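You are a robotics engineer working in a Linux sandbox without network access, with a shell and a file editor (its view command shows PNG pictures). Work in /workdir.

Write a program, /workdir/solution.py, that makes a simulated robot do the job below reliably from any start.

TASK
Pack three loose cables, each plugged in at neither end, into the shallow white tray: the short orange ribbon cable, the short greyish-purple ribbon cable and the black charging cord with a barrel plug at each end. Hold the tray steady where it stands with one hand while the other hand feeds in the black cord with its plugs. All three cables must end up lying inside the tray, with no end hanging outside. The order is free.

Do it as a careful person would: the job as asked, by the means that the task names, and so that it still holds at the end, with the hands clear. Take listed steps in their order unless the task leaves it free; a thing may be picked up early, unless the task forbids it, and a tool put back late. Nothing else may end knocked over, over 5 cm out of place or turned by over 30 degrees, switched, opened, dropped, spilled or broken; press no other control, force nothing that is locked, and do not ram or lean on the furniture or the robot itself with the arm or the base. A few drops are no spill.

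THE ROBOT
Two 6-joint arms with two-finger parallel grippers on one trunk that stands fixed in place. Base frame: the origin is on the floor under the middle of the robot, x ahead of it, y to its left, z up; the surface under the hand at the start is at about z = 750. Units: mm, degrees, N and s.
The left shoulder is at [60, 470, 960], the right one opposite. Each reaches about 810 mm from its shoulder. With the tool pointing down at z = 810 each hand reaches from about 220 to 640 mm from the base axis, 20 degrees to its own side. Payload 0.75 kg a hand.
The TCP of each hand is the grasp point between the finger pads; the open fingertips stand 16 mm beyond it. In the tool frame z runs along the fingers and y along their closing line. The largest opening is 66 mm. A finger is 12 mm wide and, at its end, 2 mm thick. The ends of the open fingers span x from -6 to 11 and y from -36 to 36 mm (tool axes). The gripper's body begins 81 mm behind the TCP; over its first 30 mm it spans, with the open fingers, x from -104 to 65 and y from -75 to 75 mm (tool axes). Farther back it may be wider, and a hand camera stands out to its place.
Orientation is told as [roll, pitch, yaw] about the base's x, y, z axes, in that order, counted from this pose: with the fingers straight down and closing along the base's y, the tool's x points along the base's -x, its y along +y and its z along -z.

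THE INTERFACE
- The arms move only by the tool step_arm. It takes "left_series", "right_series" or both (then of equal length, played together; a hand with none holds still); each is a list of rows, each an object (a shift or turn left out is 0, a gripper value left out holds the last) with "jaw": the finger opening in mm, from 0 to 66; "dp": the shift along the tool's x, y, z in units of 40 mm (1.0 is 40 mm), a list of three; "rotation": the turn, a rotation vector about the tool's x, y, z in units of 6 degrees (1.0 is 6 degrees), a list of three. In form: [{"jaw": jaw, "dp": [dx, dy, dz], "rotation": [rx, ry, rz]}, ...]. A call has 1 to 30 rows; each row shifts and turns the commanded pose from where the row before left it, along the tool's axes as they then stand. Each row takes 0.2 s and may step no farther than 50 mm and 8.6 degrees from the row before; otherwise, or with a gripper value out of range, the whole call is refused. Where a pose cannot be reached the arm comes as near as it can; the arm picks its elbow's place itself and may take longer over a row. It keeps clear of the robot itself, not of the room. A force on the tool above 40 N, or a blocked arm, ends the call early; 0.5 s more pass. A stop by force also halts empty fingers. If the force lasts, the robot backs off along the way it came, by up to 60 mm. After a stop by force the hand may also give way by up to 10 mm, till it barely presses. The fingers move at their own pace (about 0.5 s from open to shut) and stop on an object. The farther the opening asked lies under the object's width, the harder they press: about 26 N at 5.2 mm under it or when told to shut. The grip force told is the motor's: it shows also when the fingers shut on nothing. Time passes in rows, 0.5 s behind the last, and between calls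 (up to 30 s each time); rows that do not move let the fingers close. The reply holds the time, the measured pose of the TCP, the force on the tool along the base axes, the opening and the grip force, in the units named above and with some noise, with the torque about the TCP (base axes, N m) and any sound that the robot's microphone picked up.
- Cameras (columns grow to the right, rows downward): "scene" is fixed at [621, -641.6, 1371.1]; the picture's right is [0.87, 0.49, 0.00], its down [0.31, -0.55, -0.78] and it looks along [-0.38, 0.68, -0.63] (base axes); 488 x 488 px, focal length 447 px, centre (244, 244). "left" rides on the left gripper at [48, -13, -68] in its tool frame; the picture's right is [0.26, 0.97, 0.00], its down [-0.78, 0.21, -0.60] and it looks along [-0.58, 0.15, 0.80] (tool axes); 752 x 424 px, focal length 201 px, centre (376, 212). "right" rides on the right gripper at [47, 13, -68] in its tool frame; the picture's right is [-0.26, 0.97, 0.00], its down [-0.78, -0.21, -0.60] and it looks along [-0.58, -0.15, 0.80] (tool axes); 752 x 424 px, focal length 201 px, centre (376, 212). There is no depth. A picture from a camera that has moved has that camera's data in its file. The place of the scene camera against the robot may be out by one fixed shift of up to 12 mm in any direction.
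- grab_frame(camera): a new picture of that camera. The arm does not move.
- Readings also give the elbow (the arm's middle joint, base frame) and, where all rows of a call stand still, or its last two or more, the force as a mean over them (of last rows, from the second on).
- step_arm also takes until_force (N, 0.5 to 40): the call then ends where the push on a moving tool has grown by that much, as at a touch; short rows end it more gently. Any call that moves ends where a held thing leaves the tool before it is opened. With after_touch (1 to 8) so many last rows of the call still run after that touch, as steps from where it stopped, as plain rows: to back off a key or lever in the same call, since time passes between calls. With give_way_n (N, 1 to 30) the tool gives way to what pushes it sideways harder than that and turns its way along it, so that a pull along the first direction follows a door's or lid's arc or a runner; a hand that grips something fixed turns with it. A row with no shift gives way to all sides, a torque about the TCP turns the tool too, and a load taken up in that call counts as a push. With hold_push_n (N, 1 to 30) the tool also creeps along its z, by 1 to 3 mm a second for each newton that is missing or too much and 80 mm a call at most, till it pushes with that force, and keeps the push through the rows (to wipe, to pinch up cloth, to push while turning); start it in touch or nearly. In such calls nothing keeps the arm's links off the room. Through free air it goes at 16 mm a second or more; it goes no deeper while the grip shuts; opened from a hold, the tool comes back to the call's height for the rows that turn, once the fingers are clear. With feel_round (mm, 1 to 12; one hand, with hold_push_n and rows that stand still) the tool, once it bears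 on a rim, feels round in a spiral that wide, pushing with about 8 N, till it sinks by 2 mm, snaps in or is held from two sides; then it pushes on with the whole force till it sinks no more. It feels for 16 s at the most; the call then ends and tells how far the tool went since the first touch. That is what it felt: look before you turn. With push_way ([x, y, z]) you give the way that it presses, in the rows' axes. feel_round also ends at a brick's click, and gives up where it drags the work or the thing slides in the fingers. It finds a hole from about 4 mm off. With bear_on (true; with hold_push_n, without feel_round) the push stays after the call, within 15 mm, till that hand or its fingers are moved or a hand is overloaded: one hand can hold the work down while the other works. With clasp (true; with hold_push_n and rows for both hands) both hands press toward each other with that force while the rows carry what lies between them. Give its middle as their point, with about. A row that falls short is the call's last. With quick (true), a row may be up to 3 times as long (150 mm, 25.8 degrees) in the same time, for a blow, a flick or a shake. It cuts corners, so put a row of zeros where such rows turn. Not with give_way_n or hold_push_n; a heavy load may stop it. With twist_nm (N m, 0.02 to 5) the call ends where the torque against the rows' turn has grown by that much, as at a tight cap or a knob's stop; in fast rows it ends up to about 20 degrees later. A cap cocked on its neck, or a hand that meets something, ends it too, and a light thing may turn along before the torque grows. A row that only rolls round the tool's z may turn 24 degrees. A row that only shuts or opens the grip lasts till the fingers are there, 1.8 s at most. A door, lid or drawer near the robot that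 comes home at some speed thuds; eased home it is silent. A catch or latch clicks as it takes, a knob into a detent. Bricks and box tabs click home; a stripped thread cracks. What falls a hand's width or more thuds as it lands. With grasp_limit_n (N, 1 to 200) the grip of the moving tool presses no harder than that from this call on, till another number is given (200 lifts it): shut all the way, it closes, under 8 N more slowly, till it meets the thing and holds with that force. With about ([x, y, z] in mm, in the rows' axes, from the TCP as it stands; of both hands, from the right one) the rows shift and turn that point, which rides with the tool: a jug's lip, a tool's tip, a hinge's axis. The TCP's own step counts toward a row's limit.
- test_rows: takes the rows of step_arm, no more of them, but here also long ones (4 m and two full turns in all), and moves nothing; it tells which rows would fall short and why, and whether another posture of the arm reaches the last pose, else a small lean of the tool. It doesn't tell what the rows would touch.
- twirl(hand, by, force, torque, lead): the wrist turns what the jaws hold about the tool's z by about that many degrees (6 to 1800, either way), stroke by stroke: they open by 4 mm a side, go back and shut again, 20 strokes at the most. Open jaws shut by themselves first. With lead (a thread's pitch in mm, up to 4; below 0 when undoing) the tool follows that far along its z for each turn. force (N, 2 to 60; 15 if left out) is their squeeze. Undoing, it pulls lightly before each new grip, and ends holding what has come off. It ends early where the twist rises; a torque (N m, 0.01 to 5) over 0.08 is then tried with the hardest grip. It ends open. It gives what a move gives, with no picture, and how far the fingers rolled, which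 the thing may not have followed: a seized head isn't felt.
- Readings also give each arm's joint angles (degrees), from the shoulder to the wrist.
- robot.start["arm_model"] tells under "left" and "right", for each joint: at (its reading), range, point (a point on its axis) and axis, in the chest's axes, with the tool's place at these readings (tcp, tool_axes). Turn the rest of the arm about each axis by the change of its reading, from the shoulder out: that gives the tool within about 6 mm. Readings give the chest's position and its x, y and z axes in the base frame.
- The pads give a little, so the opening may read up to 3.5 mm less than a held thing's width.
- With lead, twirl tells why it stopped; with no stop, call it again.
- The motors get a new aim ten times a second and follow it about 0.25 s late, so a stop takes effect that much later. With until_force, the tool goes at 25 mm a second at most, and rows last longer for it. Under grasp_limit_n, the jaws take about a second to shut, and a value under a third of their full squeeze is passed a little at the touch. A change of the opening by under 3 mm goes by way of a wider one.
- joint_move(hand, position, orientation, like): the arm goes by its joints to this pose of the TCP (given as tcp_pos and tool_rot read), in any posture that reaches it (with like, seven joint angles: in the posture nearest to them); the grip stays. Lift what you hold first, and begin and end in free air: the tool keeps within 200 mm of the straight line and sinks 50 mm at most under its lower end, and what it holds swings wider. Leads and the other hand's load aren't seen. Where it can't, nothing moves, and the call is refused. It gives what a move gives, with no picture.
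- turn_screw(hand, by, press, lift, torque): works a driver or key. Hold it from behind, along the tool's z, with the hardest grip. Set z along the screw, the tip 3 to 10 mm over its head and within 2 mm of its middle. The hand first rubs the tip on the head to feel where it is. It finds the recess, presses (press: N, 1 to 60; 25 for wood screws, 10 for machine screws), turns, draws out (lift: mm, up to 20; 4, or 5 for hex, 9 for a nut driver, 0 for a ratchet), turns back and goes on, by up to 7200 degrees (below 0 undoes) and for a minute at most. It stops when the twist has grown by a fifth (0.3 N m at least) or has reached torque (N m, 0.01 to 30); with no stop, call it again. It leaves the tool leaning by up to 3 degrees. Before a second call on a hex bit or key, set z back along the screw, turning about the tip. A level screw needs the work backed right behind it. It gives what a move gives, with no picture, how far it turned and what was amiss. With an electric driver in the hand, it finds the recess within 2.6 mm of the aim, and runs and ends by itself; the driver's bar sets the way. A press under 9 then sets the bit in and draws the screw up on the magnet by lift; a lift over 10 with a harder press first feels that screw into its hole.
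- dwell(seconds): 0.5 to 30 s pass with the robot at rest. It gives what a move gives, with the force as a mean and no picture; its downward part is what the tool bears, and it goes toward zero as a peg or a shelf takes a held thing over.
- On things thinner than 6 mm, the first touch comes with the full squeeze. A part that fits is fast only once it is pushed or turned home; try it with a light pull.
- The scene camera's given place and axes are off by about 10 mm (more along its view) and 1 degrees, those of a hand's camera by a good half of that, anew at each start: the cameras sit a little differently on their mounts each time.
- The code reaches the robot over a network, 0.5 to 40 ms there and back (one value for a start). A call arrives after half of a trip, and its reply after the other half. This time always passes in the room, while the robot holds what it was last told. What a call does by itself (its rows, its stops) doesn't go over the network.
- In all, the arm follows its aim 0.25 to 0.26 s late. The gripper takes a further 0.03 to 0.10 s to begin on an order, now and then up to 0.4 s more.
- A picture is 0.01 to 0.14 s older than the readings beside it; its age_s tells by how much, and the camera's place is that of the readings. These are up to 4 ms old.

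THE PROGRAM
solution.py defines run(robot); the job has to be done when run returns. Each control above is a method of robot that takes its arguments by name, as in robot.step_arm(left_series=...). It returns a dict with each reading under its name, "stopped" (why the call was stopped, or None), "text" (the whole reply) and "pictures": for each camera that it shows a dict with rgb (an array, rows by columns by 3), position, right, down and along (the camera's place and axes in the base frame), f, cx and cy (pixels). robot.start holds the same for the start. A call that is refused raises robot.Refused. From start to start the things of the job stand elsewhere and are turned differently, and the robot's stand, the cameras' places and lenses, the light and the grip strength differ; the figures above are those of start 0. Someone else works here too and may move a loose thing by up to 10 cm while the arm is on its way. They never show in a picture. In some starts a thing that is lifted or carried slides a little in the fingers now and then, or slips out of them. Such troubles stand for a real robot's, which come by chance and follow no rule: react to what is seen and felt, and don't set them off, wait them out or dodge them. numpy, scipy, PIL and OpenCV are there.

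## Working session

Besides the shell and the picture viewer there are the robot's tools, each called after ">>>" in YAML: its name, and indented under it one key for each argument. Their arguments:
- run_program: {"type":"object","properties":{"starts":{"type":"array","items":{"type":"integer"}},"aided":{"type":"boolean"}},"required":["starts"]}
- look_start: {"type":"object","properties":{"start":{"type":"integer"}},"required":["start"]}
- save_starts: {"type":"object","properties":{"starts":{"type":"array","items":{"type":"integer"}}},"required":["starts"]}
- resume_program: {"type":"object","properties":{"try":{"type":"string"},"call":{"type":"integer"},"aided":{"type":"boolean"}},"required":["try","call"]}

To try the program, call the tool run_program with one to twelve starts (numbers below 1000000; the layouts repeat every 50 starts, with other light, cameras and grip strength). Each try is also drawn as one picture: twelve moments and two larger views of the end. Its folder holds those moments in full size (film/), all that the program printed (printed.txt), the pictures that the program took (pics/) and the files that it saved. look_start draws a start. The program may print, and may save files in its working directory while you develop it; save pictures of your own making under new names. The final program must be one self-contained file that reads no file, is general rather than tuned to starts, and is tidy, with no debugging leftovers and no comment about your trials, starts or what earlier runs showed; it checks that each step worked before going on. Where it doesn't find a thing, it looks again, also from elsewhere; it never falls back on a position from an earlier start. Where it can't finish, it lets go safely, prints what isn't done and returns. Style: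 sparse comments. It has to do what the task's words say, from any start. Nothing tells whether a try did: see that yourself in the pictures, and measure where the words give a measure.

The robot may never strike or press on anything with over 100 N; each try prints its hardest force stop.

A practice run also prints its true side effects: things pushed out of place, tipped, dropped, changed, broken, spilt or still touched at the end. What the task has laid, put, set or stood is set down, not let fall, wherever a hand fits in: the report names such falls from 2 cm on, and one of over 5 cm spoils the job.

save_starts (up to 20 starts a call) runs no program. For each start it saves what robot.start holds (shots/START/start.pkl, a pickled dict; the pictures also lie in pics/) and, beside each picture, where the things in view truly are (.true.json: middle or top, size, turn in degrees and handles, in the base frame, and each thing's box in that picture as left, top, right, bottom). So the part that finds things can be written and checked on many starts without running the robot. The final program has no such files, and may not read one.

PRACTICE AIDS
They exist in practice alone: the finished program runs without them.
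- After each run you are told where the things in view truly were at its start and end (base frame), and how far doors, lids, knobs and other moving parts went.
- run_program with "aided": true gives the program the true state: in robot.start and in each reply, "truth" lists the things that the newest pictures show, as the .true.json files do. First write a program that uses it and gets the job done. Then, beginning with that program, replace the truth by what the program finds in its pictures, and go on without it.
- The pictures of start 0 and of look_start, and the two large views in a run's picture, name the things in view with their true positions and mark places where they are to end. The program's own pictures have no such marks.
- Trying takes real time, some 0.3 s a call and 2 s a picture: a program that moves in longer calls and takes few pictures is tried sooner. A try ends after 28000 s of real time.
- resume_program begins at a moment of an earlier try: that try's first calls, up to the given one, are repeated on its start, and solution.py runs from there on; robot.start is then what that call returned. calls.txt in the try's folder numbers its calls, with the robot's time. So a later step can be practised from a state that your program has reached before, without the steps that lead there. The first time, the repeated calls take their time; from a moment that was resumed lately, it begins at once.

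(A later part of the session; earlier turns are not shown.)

View /workdir/v/sc0.png

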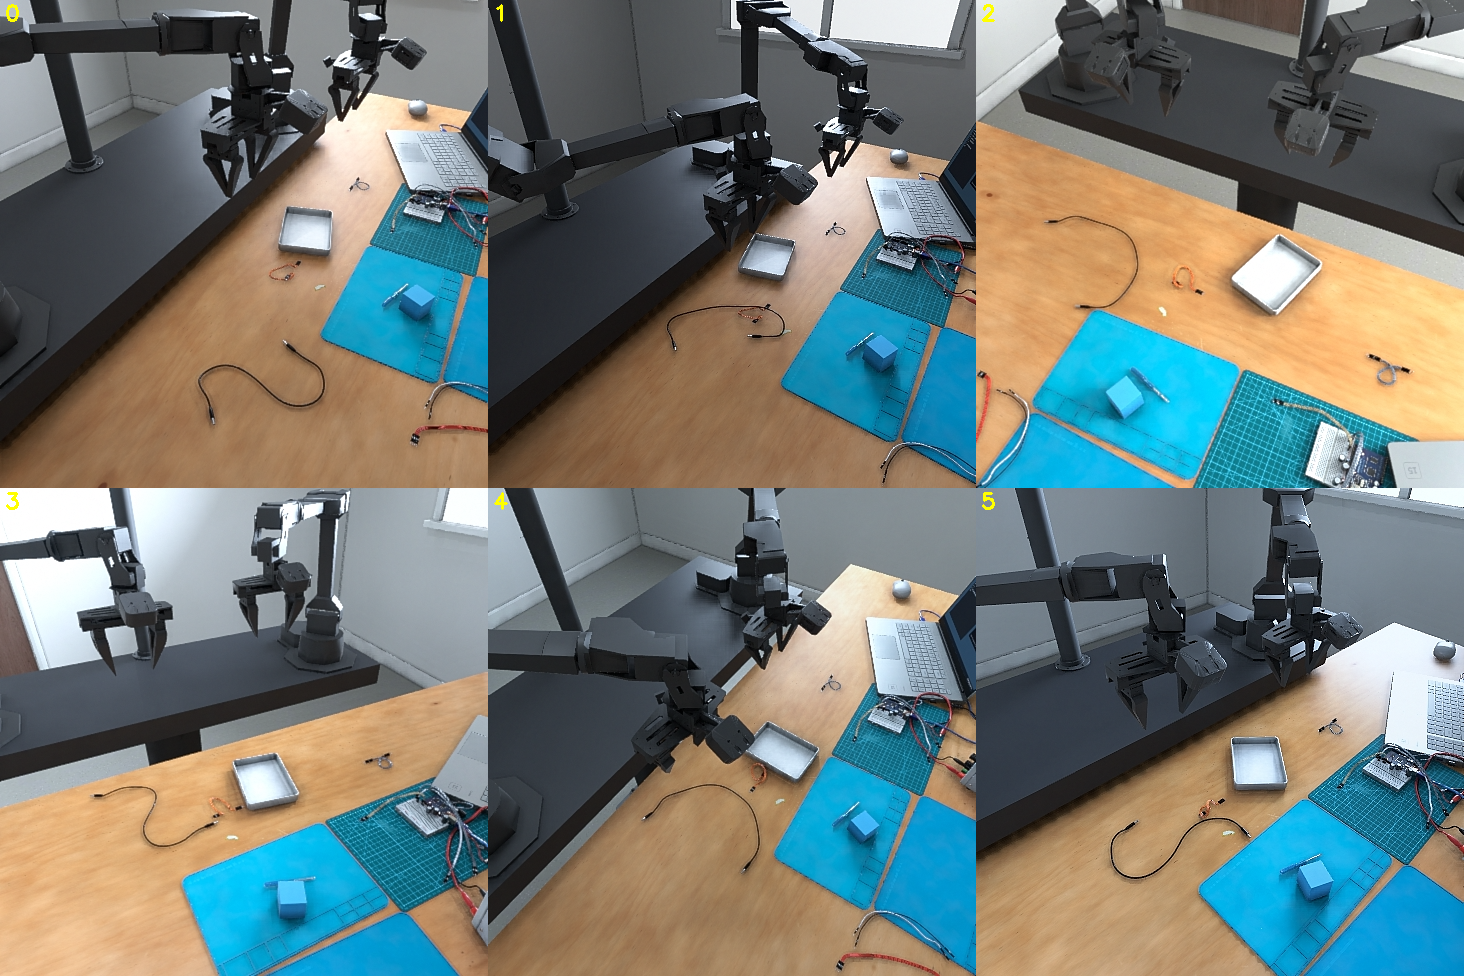

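View /workdir/v/sc6.png

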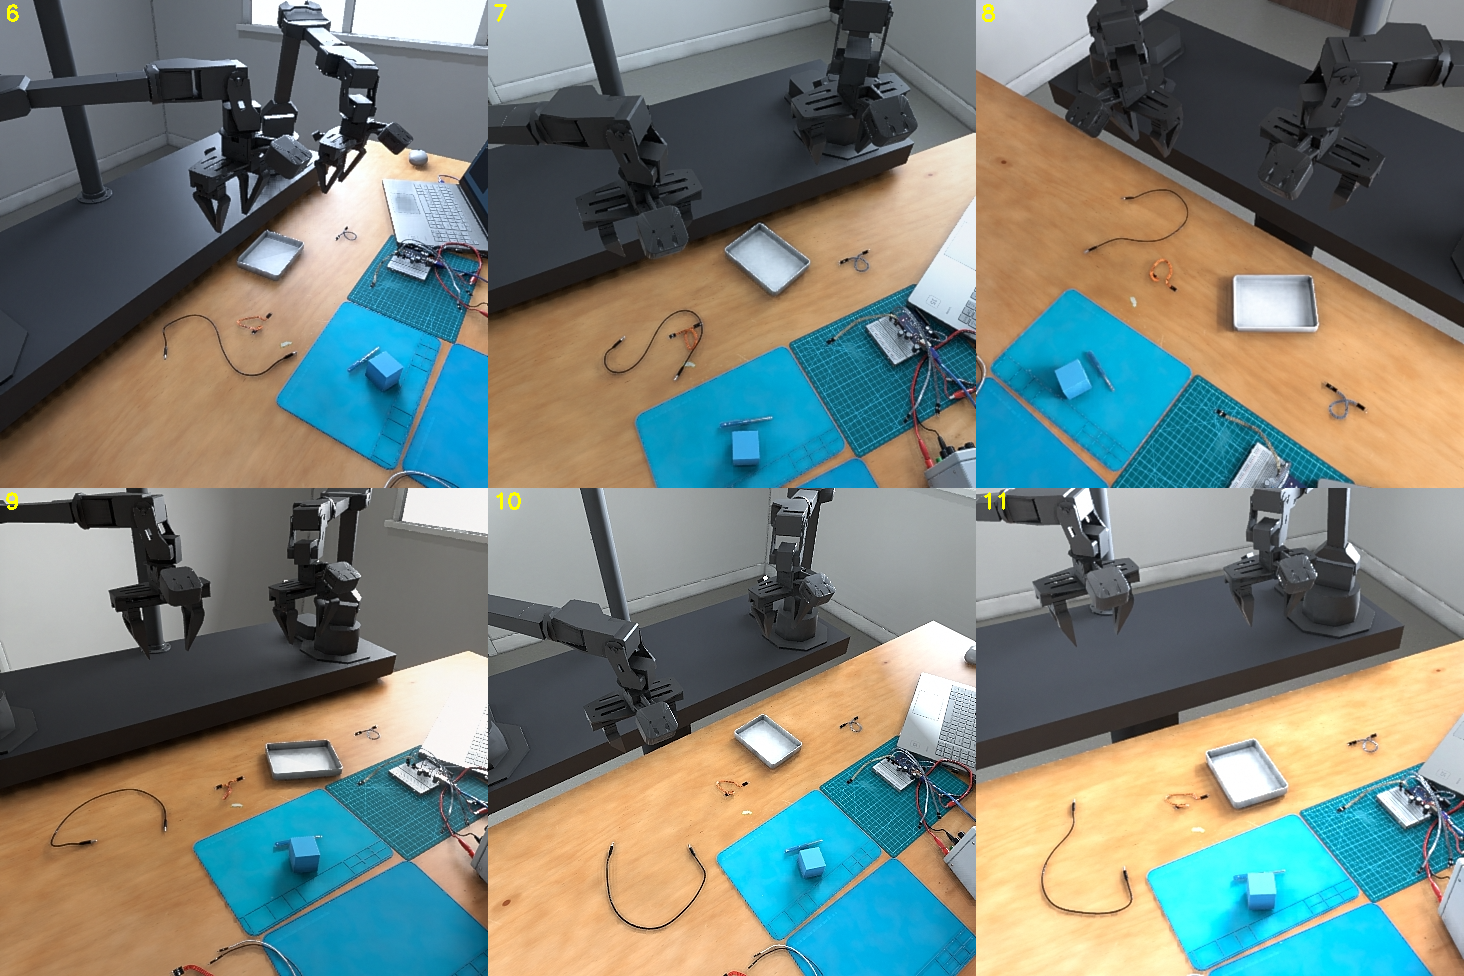

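View /workdir/v/sc12.png

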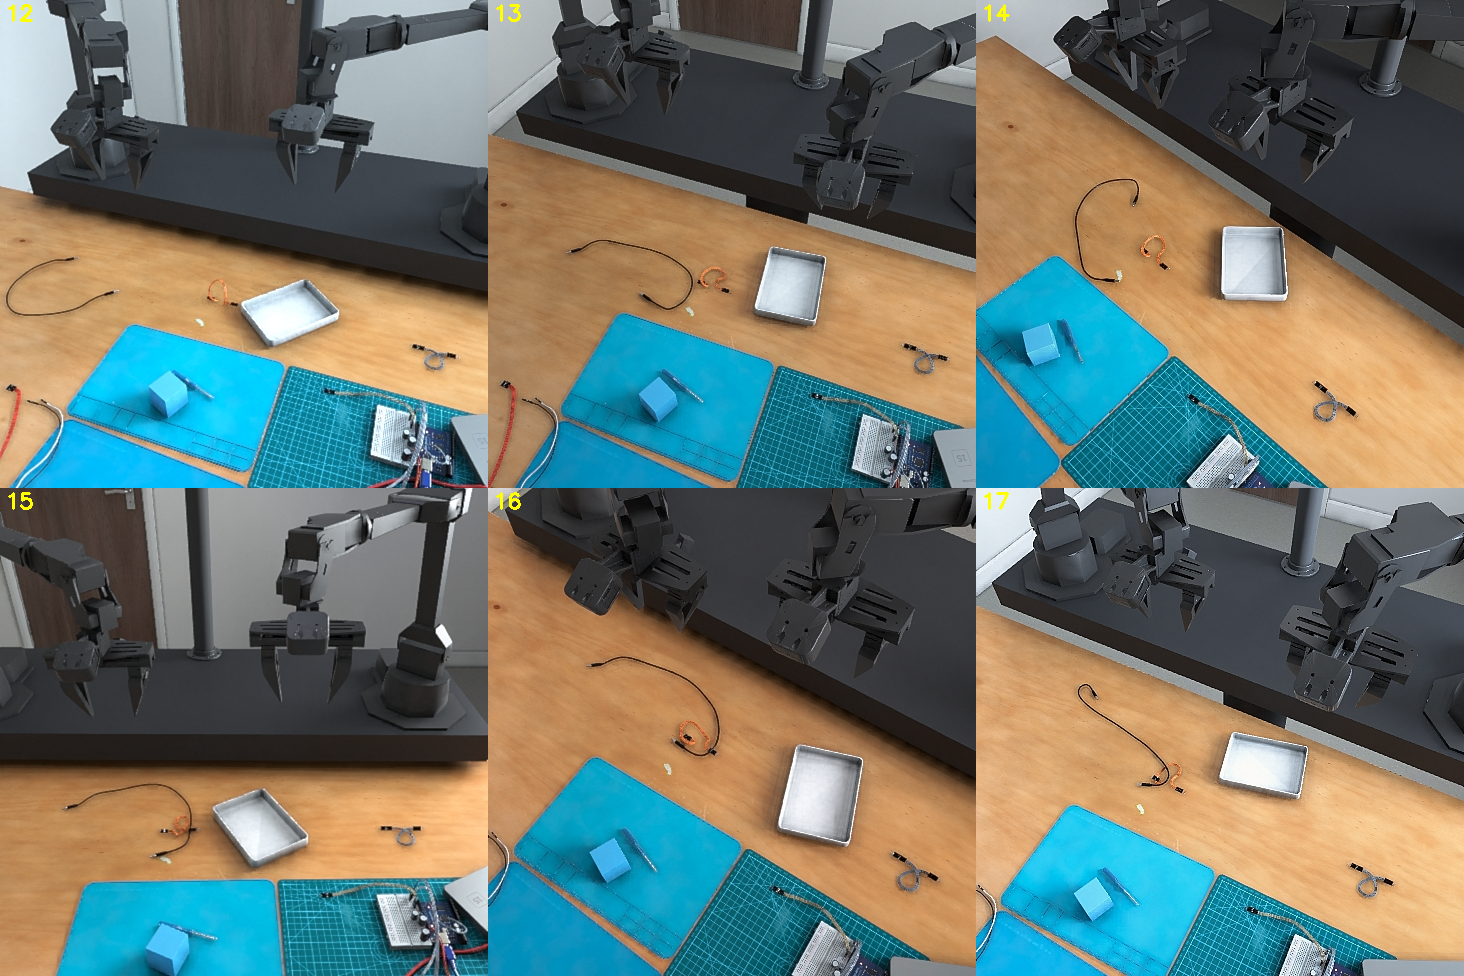

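```bash
cd /workdir; python3 -c "
import pickle, json, numpy as np, cv2
rows=[]
for i in [1,5,7,16]:
    s=pickle.load(open(f'shots/{i}/start.pkl','rb'))
    rows.append(np.hstack([s['pictures'][c]['rgb'][:,:,::-1] for c in ['right','left']]))
cv2.imwrite('v/h.png',np.vstack(rows))
for i in range(20,30):
    s=pickle.load(open(f'shots/{i}/start.pkl','rb'))
    T={}
    for c in ['scene','left','right']:
        for t in json.load(open(f'shots/{i}/pics/000_{c}.true.json'))['things']:
            T[t['name']+str(t['centre'])]=t
    print(i,s['pictures']['scene']['position'],[(t['name'][:8],t['centre'][:2],t.get('yaw')) for k,t in T.items() if any(w in k for w in ['tray','rainbow jum','purple jum','barrel'])])
"
```

```text
20 [ 640.4 -303.8 1512. ] [('rainbow ', [413.0, -8.0], None), ('cube tra', [392.0, 110.0], -177.0), ('purple j', [419.0, 387.0], None), ('barrel p', [488.0, -68.0], -98.0), ('barrel p', [448.0, -133.0], 11.0)]
21 [ 713.9 -264.6 1492.9] [('rainbow ', [346.0, -16.0], None), ('cube tra', [300.0, 224.0], 113.0), ('purple j', [369.0, 387.0], None), ('barrel p', [395.0, -109.0], 80.0), ('barrel p', [326.0, -145.0], 53.0)]
22 [-220.3  493.8 1409.4] [('rainbow ', [396.0, -66.0], None), ('cube tra', [295.0, 136.0], -21.0), ('purple j', [419.0, 337.0], None), ('barrel p', [437.0, -81.0], 83.0), ('barrel p', [264.0, -251.0], 93.0)]
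23 [ 815.4  489.9 1437.5] [('rainbow ', [346.0, 34.0], None), ('cube tra', [355.0, 264.0], -136.0), ('purple j', [369.0, 437.0], None), ('barrel p', [438.0, 33.0], 68.0), ('barrel p', [259.0, -86.0], 39.0)]
24 [ 858.6 -401.2 1378.1] [('rainbow ', [396.0, 34.0], None), ('cube tra', [302.0, 188.0], 37.0), ('purple j', [419.0, 437.0], None), ('barrel p', [433.0, -135.0], -50.0), ('barrel p', [390.0, -248.0], -78.0)]
25 [8.9920e+02 1.0000e-01 1.5496e+03] [('rainbow ', [447.0, -18.0], None), ('cube tra', [348.0, 176.0], -119.0), ('purple j', [469.0, 387.0], None), ('barrel p', [506.0, 8.0], 21.0), ('barrel p', [429.0, -204.0], 80.0)]
26 [ 752.6 -281.2 1576.1] [('rainbow ', [346.0, -16.0], None), ('cube tra', [285.0, 147.0], -84.0), ('purple j', [369.0, 387.0], None), ('barrel p', [447.0, -165.0], -115.0), ('barrel p', [358.0, -350.0], -100.0)]
27 [ 989.5 -236.6 1365.3] [('rainbow ', [396.0, 34.0], None), ('cube tra', [322.0, 190.0], -117.0), ('purple j', [419.0, 437.0], None), ('barrel p', [473.0, -146.0], -180.0), ('barrel p', [282.0, -229.0], -168.0)]
28 [ 834.1 -399.4 1343.8] [('rainbow ', [348.0, 33.0], None), ('cube tra', [380.0, 288.0], 1.0), ('purple j', [369.0, 437.0], None), ('barrel p', [425.0, -98.0], -19.0), ('barrel p', [303.0, -181.0], -117.0)]
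29 [1003.7  146.6 1351.7] [('rainbow ', [395.0, 55.0], None), ('cube tra', [306.0, 184.0], 85.0), ('purple j', [419.0, 437.0], None), ('barrel p', [459.0, 41.0], -11.0), ('barrel p', [334.0, -67.0], -3.0)]
```

View /workdir/v/h.png

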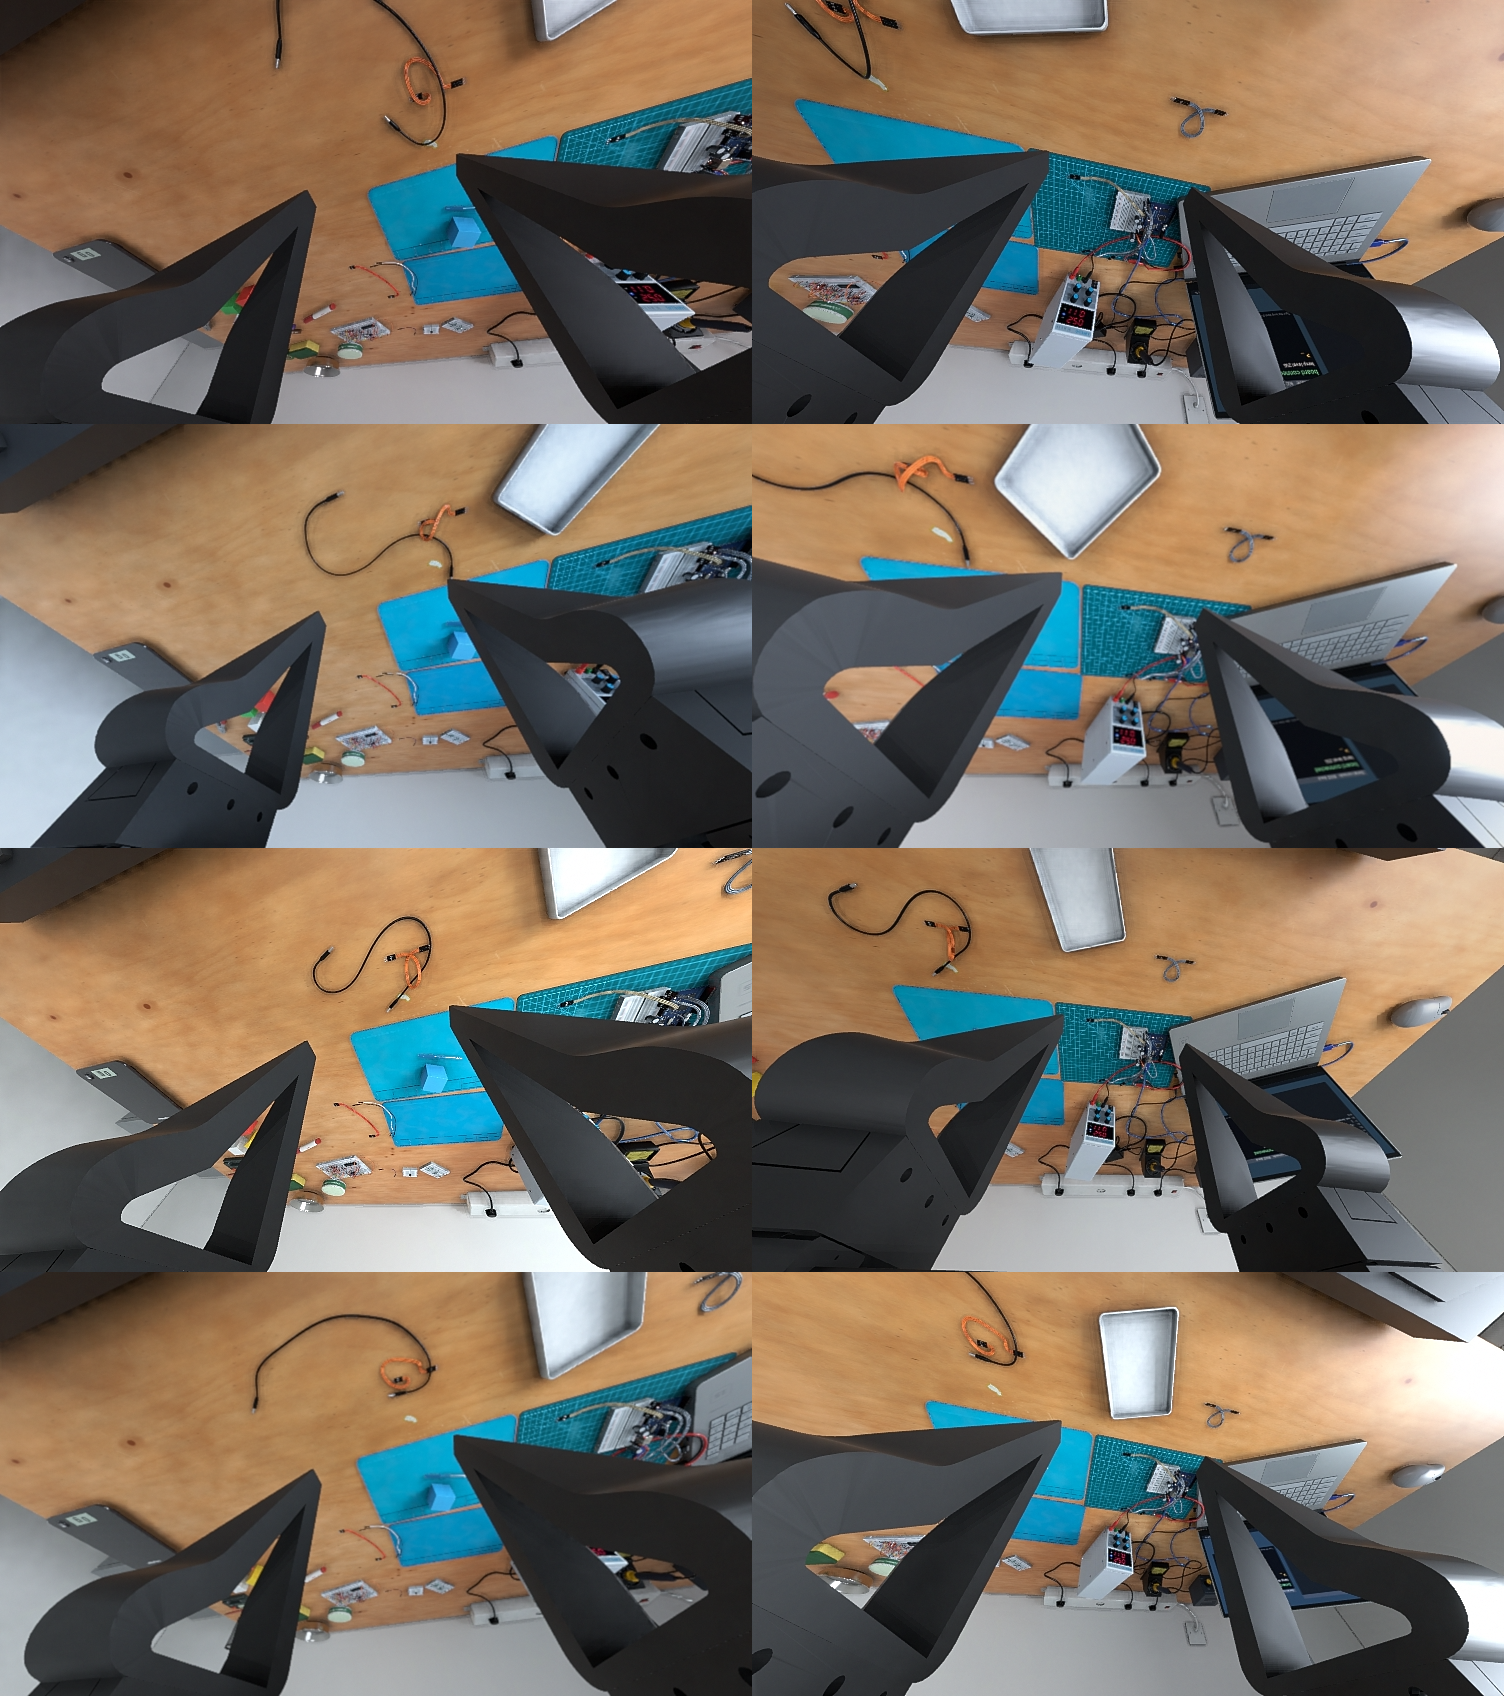

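```bash
cd /workdir; mkdir -p dev; cat > dev/base.py <<'EOF'
import time, pickle, os
import numpy as np, cv2
from scipy.spatial.transform import Rotation as Rot
R0 = np.diag([-1.0, 1.0, -1.0])
def rpy(r, p, y): return Rot.from_euler('xyz', [r, p, y], degrees=True).as_matrix() @ R0
def to_rpy(R): return Rot.from_matrix(R @ R0).as_euler('xyz', degrees=True)
np.set_printoptions(precision=1, suppress=True, linewidth=200)
class Bot:
    def __init__(s, robot):
        s.r = robot; s.last = robot.start
        s.cmd = {h: s.pose(h) for h in ('left', 'right')}
        s.log = []
    def pose(s, h):
        return np.array(s.last[h + '_tcp_pos'], float), rpy(*s.last[h + '_tool_rot'])
    def rows(s, h, way, speed=40., jaw=None, wait=0):
        p, R = s.cmd[h]; out = []
        for q, Q in way:
            q = np.array(q, float)
            rv = Rot.from_matrix(R.T @ Q).as_rotvec()
            n = int(max(1, np.ceil(np.linalg.norm(q - p) / speed), np.ceil(np.degrees(np.linalg.norm(rv)) / 8)))
            d = (q - p) / n; dR = Rot.from_rotvec(rv / n).as_matrix()
            for i in range(n):
                out.append({'dp': list(R.T @ d / 40), 'rotation': list(np.degrees(rv / n) / 6)})
                R = R @ dR
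            p = q
        out += [{'dp': [0, 0, 0]} for _ in range(wait)]
        if jaw is not None: out[0]['jaw'] = jaw
        s.cmd[h] = (p, R)
        return out
    def go(s, h, way, speed=40., jaw=None, wait=0, tag='', **kw):
        rows = s.rows(h, way, speed, jaw, wait)
        for i in range(0, len(rows), 30):
            t = time.time()
            s.last = s.r.step_arm(**{h + '_series': rows[i:i + 30]}, **kw)
            s.show(h, tag + ' %.1fs' % (time.time() - t))
            if s.last['stopped']:
                s.cmd[h] = s.pose(h); break
        return s.last
    def show(s, h, tag=''):
        L = s.last
        print(tag, 't', L['clock'], h, 'cmd', s.cmd[h][0], to_rpy(s.cmd[h][1]), 'is', L[h + '_tcp_pos'], L[h + '_tool_rot'], 'F', L[h + '_force'], 'w', L[h + '_gripper_width'], L[h + '_grip_force'], L['stopped'], list(L.get('pictures', {})))
    def pic(s, cam):
        L = s.r.grab_frame(camera=cam)
        s.log.append(L)
        return L
    def save(s):
        pickle.dump(s.log, open('log.pkl', 'wb'))
EOF
cat > dev/e1.py <<'EOF'
def run(robot):
    print(os.getcwd(), os.listdir('.'), os.path.exists('/workdir/dev'))
    print([a for a in dir(robot) if not a.startswith('_')])
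    b = Bot(robot)
    D = rpy(0,0,0)
    b.go('right', [([350,-200,950], D)])
    print(b.last['text'])
    print(b.last.keys())
    b.go('right', [([350,-200,950], D)])
    b.go('right', [([350,-200,950], D)], wait=5)
    b.go('right', [([300,-150,850], D)])
    b.go('right', [([300,-150,850], D)], wait=3)
    b.go('right', [([300,-150,853], D)])
    b.go('right', [([303,-150,853], D)])
    b.go('right', [([306,-150,853], D)])
    b.go('right', [([309,-150,853], D)])
    b.go('right', [([306,-150,853], D)])
    b.go('right', [([303,-150,853], D)])
    b.go('right', [([300,-150,853], D)])
    t=time.time(); L=b.pic('right'); print(time.time()-t, L['text'], L.keys())
    b.go('right', [([300,-150,790], D)], jaw=20)
    for z in range(785,750,-4):
        b.go('right', [([300,-150,z], D)], wait=2)
    b.pic('right'); b.pic('scene')
    b.go('right', [([300,-150,800], D)], wait=2)
    b.go('right', [([300,-150,740], D)], speed=5, until_force=6)
    print(b.last['text'])
    b.go('right', [(b.cmd['right'][0], D)], wait=2)
    b.go('right', [([300,-150,900], D)])
    print(robot.test_rows(right_series=b.rows('right',[([300,150,1250],D)],speed=1000))['text'])
    b.save()
EOF
cat dev/base.py dev/e1.py > solution.py
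```

```text
(no output)
```

>>> run_program:
  starts: [0]
  aided: true

```text
start 0: the program ran to its end; ended at 28 s after 30 calls; force stops 0; side effects: none; picture: runs/003_start0/film.png
truly, at the start (base frame, mm): rainbow jumper ribbon middle [347.0, -19.0, 753.0]; cube tray middle [331.0, 127.0, 760.0], turned -70.0 degrees; purple jumper ribbon middle [369.0, 387.0, 754.0]; barrel plug middle [439.0, -182.0, 753.0], turned 162.0 degrees; barrel plug middle [397.0, -354.0, 753.0], turned -45.0 degrees; rainbow ribbon connector middle [360.0, -29.0, 753.0], turned -91.0 degrees; white ribbon connector middle [496.0, 233.0, 753.0], turned -85.0 degrees; white jumper ribbon middle [498.0, 308.0, 771.0]; purple ribbon connector middle [353.0, 357.0, 754.0], turned -90.0 degrees; spare power lead middle [437.0, -263.0, 753.0]; rainbow ribbon plug middle [360.0, 23.0, 751.0], turned -129.0 degrees; navy ribbon plug middle [503.0, 361.0, 768.0], turned -89.0 degrees; violet ribbon plug middle [510.0, 356.0, 768.0], turned -89.0 degrees; white ribbon plug middle [521.0, 359.0, 768.0], turned -89.0 degrees; purple ribbon plug middle [353.0, 413.0, 754.0], turned 180.0 degrees; wired breadboard middle [541.0, 338.0, 756.0], turned -89.0 degrees
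truly, at the end (base frame, mm): rainbow jumper ribbon middle [347.0, -19.0, 753.0]; cube tray middle [331.0, 127.0, 760.0], turned -70.0 degrees; purple jumper ribbon middle [369.0, 387.0, 754.0]; barrel plug middle [439.0, -182.0, 753.0], turned 162.0 degrees; barrel plug middle [397.0, -354.0, 753.0], turned -45.0 degrees; rainbow ribbon connector middle [360.0, -29.0, 753.0], turned -91.0 degrees; spare power lead middle [437.0, -263.0, 753.0]; rainbow ribbon plug middle [360.0, 23.0, 751.0], turned -129.0 degrees; white ribbon connector middle [496.0, 233.0, 753.0], turned -85.0 degrees; white jumper ribbon middle [498.0, 308.0, 771.0]; purple ribbon connector middle [353.0, 357.0, 754.0], turned -90.0 degrees; mini screwdriver middle [560.0, 31.0, 756.0], turned -106.0 degrees; purple ribbon plug middle [353.0, 413.0, 754.0], turned 180.0 degrees; near silicone mat middle [568.0, 13.0, 752.0], turned -88.0 degrees; wired breadboard middle [541.0, 338.0, 756.0], turned -89.0 degrees; navy jumper ribbon middle [580.0, 359.0, 792.0]
0.9] [0.8, -0.6, -0.3] F [2.8, 2.6, 5.9] w 19.9 0.1 None []
 1.2s t 18.1 right cmd [ 300. -150.  769.] [0. 0. 0.] is [302.7, -147.5, 775.9] [0.6, -0.5, -0.2] F [-0.4, 0.1, 5.4] w 19.9 0.1 None []
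 1.3s t 19.3 right cmd [ 300. -150.  765.] [0. 0. 0.] is [302.9, -147.4, 772.1] [0.8, -0.6, -0.2] F [1.0, 2.0, 5.1] w 19.9 0.0 None []
 1.0s t 20.4 right cmd [ 300. -150.  761.] [0. 0. 0.] is [302.6, -147.6, 766.9] [0.6, -0.5, -0.2] F [-0.9, -0.4, 5.8] w 19.9 0.1 None []
 1.0s t 21.5 right cmd [ 300. -150.  757.] [0. 0. 0.] is [302.7, -147.3, 766.8] [0.7, -0.6, -0.2] F [-3.5, -3.5, 14.4] w 19.2 0.0 None []
 1.1s t 22.6 right cmd [ 300. -150.  753.] [0. 0. 0.] is [302.8, -146.9, 766.6] [0.8, -0.6, -0.1] F [-6.0, -7.8, 22.5] w 18.4 0.1 None []
 1.1s t 23.9 right cmd [ 300. -150.  800.] [0. 0. 0.] is [297.6, -154.5, 789.0] [-1.3, 0.8, -0.2] F [-1.8, -1.5, -10.3] w 20.0 0.0 None []
 2.0s t 26.0 right cmd [ 300. -150.  740.] [0. 0. 0.] is [302.0, -147.6, 776.4] [0.4, -0.4, -0.2] F [0.0, 0.7, -3.8] w 20.0 0.2 stopped in row 8 (right hand): the force on the tool changed by as much as was asked; the commanded pose now lies on the row's line, as far along as the tool got []
clock: 26.0
left_tcp_pos: [366.8, 200.3, 1025.6]
left_tool_rot: [0.5, 0.6, -0.2]
left_force: [1.0, 0.2, -1.1]
left_torque: [-0.08, -0.03, 0.02]
left_gripper_width: 65.9
left_grip_force: 0.0
left_joint angles: [41.3, 10.2, 0.0, 83.5, 0.0, 87.1, 41.1]
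left_elbow: [141.1, 395.6, 1241.4]
right_tcp_pos: [302.0, -147.6, 776.4]
right_tool_rot: [0.4, -0.4, -0.2]
right_force: [0.0, 0.7, -3.8]
right_torque: [0.27, -0.29, 0.04]
right_gripper_width: 20.0
right_grip_force: 0.2
right_joint angles: [53.1, 28.6, 0.0, 108.2, -0.1, 42.7, 53.3]
right_elbow: [175.9, -313.0, 1195.4]
right joints allow a turn about the tool's z of: [120.0, -230.0]
chest position: [0.2, -0.2, 960.1]
chest axes: [[1.0, 0.0, 0.0], [0.0, 1.0, 0.0], [0.0, 0.0, 1.0]]
stopped in row 8 (right hand): the force on the tool changed by as much as was asked; the commanded pose now lies on the row's line, as far along as the tool got
 1.0s t 27.1 right cmd [ 302.  -147.6  776.4] [0. 0. 0.] is [301.1, -149.1, 776.5] [0.0, -0.1, -0.2] F [-4.6, -5.4, -2.9] w 20.0 0.1 None []
 1.3s t 28.4 right cmd [ 300. -150.  900.] [0. 0. 0.] is [297.8, -151.6, 891.5] [-0.9, 0.5, -0.2] F [-0.2, -0.6, -8.2] w 20.0 0.1 None []
right hand would fall short: row 1 (row 1: the arm is stretched; short by 243.0 mm and 0.0 degrees; no clear posture reaches the last pose from here)
```

```bash
cd /workdir; ls runs/003_start0 runs/003_start0/*/ ; head -c 7000 runs/003_start0/printed.txt; head -5 runs/003_start0/calls.txt
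```

```text
runs/003_start0:
calls.txt
film
film.png
log.pkl
pics
printed.txt
solution.py

runs/003_start0/film/:
00_0s.png
01_6s.png
02_6s.png
03_13s.png
04_13s.png
05_18s.png
06_18s.png
07_23s.png
08_23s.png
09_28s.png
10_28s.png
11_28s.png

runs/003_start0/pics/:
000_left.json
000_left.png
000_right.json
000_right.png
000_scene.json
000_scene.png
014_right.json
014_right.png
027_right.json
027_right.png
028_scene.json
028_scene.png
/workdir/runs/003_start0 ['.link', 'solution.py', 'printed.txt', 'pics'] True
['Refused', 'start']
 1.2s t 1.2 right cmd [ 350. -200.  950.] [-0.  0.  0.] is [349.9, -196.3, 944.7] [-0.6, 0.8, -0.1] F [12.1, 12.2, 0.9] w 66.2 0.1 None []
clock: 1.2
left_tcp_pos: [367.1, 200.3, 1025.4]
left_tool_rot: [0.4, 0.6, -0.1]
left_force: [0.4, 0.5, -0.7]
left_torque: [-0.2, -0.05, -0.02]
left_gripper_width: 65.9
left_grip_force: 0.1
left_joint angles: [41.3, 10.2, 0.0, 83.5, 0.1, 87.0, 41.1]
left_elbow: [141.1, 395.6, 1241.4]
right_tcp_pos: [349.9, -196.3, 944.7]
right_tool_rot: [-0.6, 0.8, -0.1]
right_force: [12.1, 12.2, 0.9]
right_torque: [-0.19, 0.1, 0.02]
right_gripper_width: 66.2
right_grip_force: 0.1
right_joint angles: [43.3, 11.6, 0.0, 97.4, 0.1, 72.0, 43.3]
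right_elbow: [147.1, -385.7, 1243.4]
right joints allow a turn about the tool's z of: [130.0, -210.0]
chest position: [0.2, -0.2, 960.1]
chest axes: [[1.0, 0.0, 0.0], [0.0, 1.0, 0.0], [0.0, 0.0, 1.0]]
dict_keys(['stopped', 'text', 'clock', 'left_tcp_pos', 'left_tool_rot', 'left_force', 'left_torque', 'left_gripper_width', 'left_grip_force', 'left_joint angles', 'left_elbow', 'right_tcp_pos', 'right_tool_rot', 'right_force', 'right_torque', 'right_gripper_width', 'right_grip_force', 'right_joint angles', 'right_elbow', "right joints allow a turn about the tool's z of", 'chest position', 'chest axes', 'truth', 'pictures'])
 0.8s t 1.9 right cmd [ 350. -200.  950.] [ 0.  0. -0.] is [350.1, -197.0, 943.4] [-0.6, 0.8, -0.1] F [11.8, 13.1, 0.0] w 66.2 0.0 None []
 1.4s t 3.6 right cmd [ 350. -200.  950.] [0. 0. 0.] is [350.0, -197.2, 943.4] [-0.6, 0.8, -0.1] F [10.8, 11.6, 0.5] w 66.2 0.0 None []
 1.3s t 4.9 right cmd [ 300. -150.  850.] [0. 0. 0.] is [303.4, -146.7, 857.1] [0.9, -0.5, -0.3] F [1.7, 1.8, 4.5] w 66.2 0.0 None []
 1.2s t 6.2 right cmd [ 300. -150.  850.] [0. 0. 0.] is [302.8, -146.2, 855.7] [0.8, -0.5, -0.3] F [0.6, -0.1, 6.1] w 66.2 0.1 None []
 1.0s t 6.9 right cmd [ 300. -150.  853.] [0. 0. 0.] is [302.4, -146.6, 855.6] [0.7, -0.4, -0.2] F [-1.5, -3.5, 1.7] w 66.2 0.1 None []
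 0.5s t 7.7 right cmd [ 303. -150.  853.] [0. 0. 0.] is [302.7, -146.9, 855.6] [0.6, -0.4, -0.2] F [-4.8, -4.0, 0.8] w 66.2 0.1 None []
 0.6s t 8.3 right cmd [ 306. -150.  853.] [0. 0. 0.] is [303.9, -148.5, 855.4] [0.5, -0.2, -0.2] F [-9.2, -10.1, 0.2] w 66.2 0.1 None []
 0.8s t 9.1 right cmd [ 309. -150.  853.] [0. 0. 0.] is [307.4, -148.7, 855.9] [0.5, -0.3, -0.2] F [-10.2, -10.9, 0.3] w 66.2 0.0 None []
 0.7s t 9.8 right cmd [ 306. -150.  853.] [0. 0. 0.] is [307.8, -148.9, 855.6] [0.5, -0.3, -0.2] F [0.5, -0.1, 2.6] w 66.2 0.0 None []
 0.8s t 10.5 right cmd [ 303. -150.  853.] [0. 0. 0.] is [306.5, -147.9, 855.4] [0.4, -0.2, -0.3] F [4.2, 4.3, 2.3] w 66.2 0.0 None []
 0.7s t 11.2 right cmd [ 300. -150.  853.] [0. 0. 0.] is [303.0, -149.6, 852.5] [0.1, 0.0, -0.3] F [5.9, 6.7, 1.5] w 66.2 0.1 None []
1.049422264099121 taken dict_keys(['stopped', 'text', 'taken', 'truth', 'pictures'])
 1.1s t 12.6 right cmd [ 300. -150.  790.] [0. 0. 0.] is [303.4, -146.9, 798.1] [0.7, -0.6, -0.3] F [3.2, 1.9, 5.8] w 19.9 0.1 None []
 1.3s t 13.7 right cmd [ 300. -150.  785.] [0. 0. 0.] is [303.2, -147.0, 792.6] [0.7, -0.5, -0.2] F [1.2, 0.1, 6.0] w 19.9 0.1 None []
 1.1s t 14.8 right cmd [ 300. -150.  781.] [0. 0. 0.] is [303.6, -146.9, 788.2] [0.7, -0.6, -0.2] F [2.1, 1.3, 6.0] w 19.9 0.0 None []
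 1.0s t 15.9 right cmd [ 300. -150.  777.] [0. 0. 0.] is [303.4, -146.8, 785.3] [0.7, -0.6, -0.3] F [3.4, 2.7, 4.6] w 19.9 0.0 None []
 1.0s t 17.1 right cmd [ 300. -150.  773.] [0. 0. 0.] is [303.3, -147.0, 780.9] [0.8, -0.6, -0.3] F [2.8, 2.6, 5.9] w 19.9 0.1 None []
 1.2s t 18.1 right cmd [ 300. -150.  769.] [0. 0. 0.] is [302.7, -147.5, 775.9] [0.6, -0.5, -0.2] F [-0.4, 0.1, 5.4] w 19.9 0.1 None []
 1.3s t 19.3 right cmd [ 300. -150.  765.] [0. 0. 0.] is [302.9, -147.4, 772.1] [0.8, -0.6, -0.2] F [1.0, 2.0, 5.1] w 19.9 0.0 None []
 1.0s t 20.4 right cmd [ 300. -150.  761.] [0. 0. 0.] is [302.6, -147.6, 766.9] [0.6, -0.5, -0.2] F [-0.9, -0.4, 5.8] w 19.9 0.1 None []
 1.0s t 21.5 right cmd [ 300. -150.  757.] [0. 0. 0.] is [302.7, -147.3, 766.8] [0.7, -0.6, -0.2] F [-3.5, -3.5, 14.4] w 19.2 0.0 None []
 1.1s t 22.6 right cmd [ 300. -150.  753.] [0. 0. 0.] is [302.8, -146.9, 766.6] [0.8, -0.6, -0.1] F [-6.0, -7.8, 22.5] w 18.4 0.1 None []
 1.1s t 23.9 right cmd [ 300. -150.  800.] [0. 0. 0.] is [297.6, -154.5, 789.0] [-1.3, 0.8, -0.2] F [-1.8, -1.5, -10.3] w 20.0 0.0 None []
 2.0s t 26.0 right cmd [ 300. -150.  740.] [0. 0. 0.] is [302.0, -147.6, 776.4] [0.4, -0.4, -0.2] F [0.0, 0.7, -3.8] w 20.0 0.2 stopped in row 8 (right hand): the force on the tool changed by as much as was asked; the commanded pose now lies on the row's line, as far along as the tool got []
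clock: 26.0
left_tcp_pos: [366.8, 200.3, 1025.6]
left_tool_rot: [0.5, 0.6, -0.2]
left_force: [1.0, 0.2, -1.1]
left_torque: [-0.08, -0.03, 0.02]
left_gripper_width: 65.9
left_grip_force: 0.0
left_joint angles: [41.3, 10.2, 0.0, 83.5, 0.0, 87.1, 41.1]
left_elbow: [141.1, 395.6, 1241.4]
right_tcp_pos: [302.0, -147.6, 776.4]
right_tool_rot: [0.4, -0.4, -0.2]
right_force: [0.0, 0.7, -3.8]
right_torque: [0.27, -0.29, 0.04]
right_gripper_width: 20.0
right_grip_force: 0.2
right_joint angles: [53.1, 28.6, 0.0, 108.2, -0.1, 42.7, 53.3]
right_elbow: [175.9, -313.0, 1195.4]
right joints allow a turn about the tool's z of: [120.0, -230.0]
chest position: [0.2, -0.2, 960.1]
chest axes: [[1.0, 0.0, 0.0], [0.0, 1.0, 0.0], [0.0, 0.0, 1.0]]
stopped in row 8 (right hand): the force on the tool changed by as much as was asked; the commanded pose now lies on the row's line, as far along as the tool got
 1.0s t 27.1 right cmd [ 302.  -147.6  776.4] [0. 0. 0.] is [301.1, -149.1, 776.5] [0.0, -0.1, -0.2] F [-4.6, -5.4, -2.9] w 20.0 0.1 None []
 1.3s t 28.4 right cmd [ 300. -150.  900.] [0. 0. 0.] is [297.8, -151.6, 891.5] [-0.9, 0.5, -0.2] F [-0.2, -0.6, -8.2] w 20.0 0.1 None []
right hand would fall short: row 1 (row 1: the arm is stretched; short by 243.0 mm and 0.0 degrees; no clear posture reaches the last pose from here)
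1 1.2 s step_arm
2 1.9 s step_arm
3 3.6 s step_arm
4 4.9 s step_arm
5 6.2 s step_arm
```

```bash
cd /workdir; cat > dev/e2.py <<'EOF'
def run(robot):
    b = Bot(robot)
    rng = np.random.default_rng(1)
    rec = []
    def note(h, pic):
        L = dict(b.last); L['cmd'] = b.cmd[h]; L['hand'] = h
        if pic:
            g = robot.grab_frame(camera=h); L['pictures'] = g['pictures']; L['truth'] = g.get('truth')
        rec.append(L)
    for h, sg in (('left', 1), ('right', -1)):
        o = 'right' if h == 'left' else 'left'
        b.go(o, [([330, -sg * 380, 1000], rpy(0, 0, 0))])
        for i in range(22):
            p = [rng.uniform(280, 420), sg * rng.uniform(0, 300), rng.uniform(820, 980)]
            yaw = rng.uniform(-90, 60) * sg
            if i % 4 == 3:
                R = Rot.from_rotvec(np.radians([rng.uniform(-25, 0) * sg, rng.uniform(-20, 20), 0])).as_matrix() @ rpy(0, 0, yaw)
            else:
                R = rpy(0, 0, yaw)
            b.go(h, [(p, R)], wait=2, jaw=[66, 30, 0][i % 3])
            note(h, True)
    g = robot.grab_frame(camera='scene')
    pickle.dump({'start': robot.start, 'rec': rec, 'scene': g}, open('log.pkl', 'wb'))
EOF
cat dev/base.py dev/e2.py > solution.py; sed -i 's/^        print(tag, /        if L["stopped"]: print(tag, /' solution.py
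```

```text
(no output)
```

>>> run_program:
  starts: [0,2,9]
  aided: true

```text
start 0: the program ran to its end; ended at 113 s after 91 calls; force stops 0; side effects: none; picture: runs/004_start0/film.png
truly, at the start (base frame, mm): rainbow jumper ribbon middle [347.0, -19.0, 753.0]; cube tray middle [331.0, 127.0, 760.0], turned -70.0 degrees; purple jumper ribbon middle [369.0, 387.0, 754.0]; barrel plug middle [439.0, -182.0, 753.0], turned 162.0 degrees; barrel plug middle [397.0, -354.0, 753.0], turned -45.0 degrees; rainbow ribbon connector middle [360.0, -29.0, 753.0], turned -91.0 degrees; white ribbon connector middle [496.0, 233.0, 753.0], turned -85.0 degrees; white jumper ribbon middle [498.0, 308.0, 771.0]; purple ribbon connector middle [353.0, 357.0, 754.0], turned -90.0 degrees; spare power lead middle [437.0, -263.0, 753.0]; rainbow ribbon plug middle [360.0, 23.0, 751.0], turned -129.0 degrees; navy ribbon plug middle [503.0, 361.0, 768.0], turned -89.0 degrees; violet ribbon plug middle [510.0, 356.0, 768.0], turned -89.0 degrees; white ribbon plug middle [521.0, 359.0, 768.0], turned -89.0 degrees; purple ribbon plug middle [353.0, 413.0, 754.0], turned 180.0 degrees; wired breadboard middle [541.0, 338.0, 756.0], turned -89.0 degrees
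truly, at the end (base frame, mm): rainbow jumper ribbon middle [347.0, -19.0, 753.0]; cube tray middle [331.0, 127.0, 760.0], turned -70.0 degrees; purple jumper ribbon middle [369.0, 387.0, 754.0]; barrel plug middle [439.0, -182.0, 753.0], turned 162.0 degrees; barrel plug middle [397.0, -354.0, 753.0], turned -45.0 degrees; spare power lead middle [437.0, -263.0, 753.0]; rainbow ribbon connector middle [360.0, -29.0, 753.0], turned -91.0 degrees; purple ribbon connector middle [353.0, 357.0, 754.0], turned -90.0 degrees; purple ribbon plug middle [353.0, 413.0, 754.0], turned 180.0 degrees; rainbow ribbon plug middle [360.0, 23.0, 751.0], turned -129.0 degrees; white jumper ribbon middle [498.0, 308.0, 771.0]; grey jumper wire middle [564.0, 378.0, 792.0]; wired breadboard middle [541.0, 338.0, 756.0], turned -89.0 degrees; navy jumper ribbon middle [580.0, 359.0, 792.0]; controller board middle [546.0, 392.0, 760.0], turned 91.0 degrees; white ribbon connector middle [496.0, 233.0, 753.0], turned -85.0 degrees

start 2: the program ran to its end; ended at 115 s after 91 calls; force stops 0; side effects: none; picture: runs/004_start2/film.png
truly, at the start (base frame, mm): rainbow jumper ribbon middle [446.0, -16.0, 756.0]; cube tray middle [363.0, 144.0, 760.0], turned 163.0 degrees; purple jumper ribbon middle [469.0, 387.0, 754.0]; barrel plug middle [581.0, -157.0, 753.0], turned -70.0 degrees; barrel plug middle [437.0, -337.0, 753.0], turned -61.0 degrees; spare power lead middle [451.0, -179.0, 753.0]; rainbow ribbon plug middle [460.0, 23.0, 751.0], turned 179.0 degrees; purple ribbon connector middle [453.0, 357.0, 754.0], turned -90.0 degrees; purple ribbon plug middle [453.0, 413.0, 754.0], turned 180.0 degrees; white ribbon connector middle [596.0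, 234.0, 753.0], turned -85.0 degrees; white jumper ribbon middle [598.0, 309.0, 771.0]
truly, at the end (base frame, mm): rainbow jumper ribbon middle [446.0, -16.0, 756.0]; cube tray middle [363.0, 144.0, 760.0], turned 163.0 degrees; purple jumper ribbon middle [469.0, 387.0, 754.0]; barrel plug middle [581.0, -157.0, 753.0], turned -70.0 degrees; barrel plug middle [437.0, -337.0, 753.0], turned -61.0 degrees; spare power lead middle [451.0, -179.0, 753.0]; purple ribbon connector middle [453.0, 357.0, 754.0], turned -90.0 degrees; purple ribbon plug middle [453.0, 413.0, 754.0], turned 180.0 degrees; rainbow ribbon plug middle [460.0, 23.0, 751.0], turned 179.0 degrees; white jumper ribbon middle [598.0, 309.0, 771.0]; navy ribbon plug middle [603.0, 361.0, 768.0], turned -89.0 degrees; violet ribbon plug middle [610.0, 356.0, 768.0], turned -89.0 degrees; white ribbon plug middle [621.0, 359.0, 768.0], turned -89.0 degrees; white ribbon connector middle [596.0, 234.0, 753.0], turned -85.0 degrees; short capacitor middle [642.0, 353.0, 768.0], turned -89.0 degrees; grey jumper wire middle [664.0, 378.0, 792.0]

start 9: the program ran to its end; ended at 114 s after 91 calls; force stops 0; side effects: none; picture: runs/004_start9/film.png
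truly, at the start (base frame, mm): rainbow jumper ribbon middle [382.0, -65.0, 756.0]; cube tray middle [377.0, 123.0, 760.0], turned -113.0 degrees; purple jumper ribbon middle [369.0, 337.0, 754.0]; barrel plug middle [409.0, -209.0, 753.0], turned -22.0 degrees; barrel plug middle [382.0, -342.0, 753.0], turned 75.0 degrees; rainbow ribbon connector middle [364.0, -79.0, 754.0], turned -89.0 degrees; rainbow ribbon plug middle [362.0, -27.0, 754.0], turned -178.0 degrees; purple ribbon connector middle [353.0, 307.0, 754.0], turned -90.0 degrees; white ribbon connector middle [496.0, 183.0, 753.0], turned -85.0 degrees; white jumper ribbon middle [498.0, 258.0, 771.0]; spare power lead middle [320.0, -295.0, 753.0]; purple ribbon plug middle [353.0, 363.0, 754.0], turned 180.0 degrees; navy ribbon plug middle [503.0, 311.0, 768.0], turned -89.0 degrees; white ribbon plug middle [521.0, 309.0, 768.0], turned -89.0 degrees; short capacitor middle [542.0, 303.0, 768.0], turned -89.0 degrees; wired breadboard middle [541.0, 288.0, 756.0], turned -89.0 degrees
truly, at the end (base frame, mm): rainbow jumper ribbon middle [382.0, -65.0, 756.0]; cube tray middle [377.0, 123.0, 760.0], turned -113.0 degrees; purple jumper ribbon middle [369.0, 337.0, 754.0]; barrel plug middle [409.0, -209.0, 753.0], turned -22.0 degrees; barrel plug middle [382.0, -342.0, 753.0], turned 75.0 degrees; spare power lead middle [320.0, -295.0, 753.0]; rainbow ribbon connector middle [364.0, -79.0, 754.0], turned -89.0 degrees; rainbow ribbon plug middle [362.0, -27.0, 754.0], turned -178.0 degrees; purple ribbon plug middle [353.0, 363.0, 754.0], turned 180.0 degrees; purple ribbon connector middle [353.0, 307.0, 754.0], turned -90.0 degrees; navy ribbon plug middle [503.0, 311.0, 768.0],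 turned -89.0 degrees; violet ribbon plug middle [510.0, 306.0, 768.0], turned -89.0 degrees; mini screwdriver middle [560.0, -19.0, 756.0], turned -106.0 degrees; white ribbon plug middle [521.0, 309.0, 768.0], turned -89.0 degrees; white jumper ribbon middle [498.0, 258.0, 771.0]; grey jumper wire middle [564.0, 328.0, 792.0]
truly, parts that move: laptop right key slides from 0 (shut) to 1 (open) mm: -0 at the start, -0 to -0 on the way, -0 at the end
```

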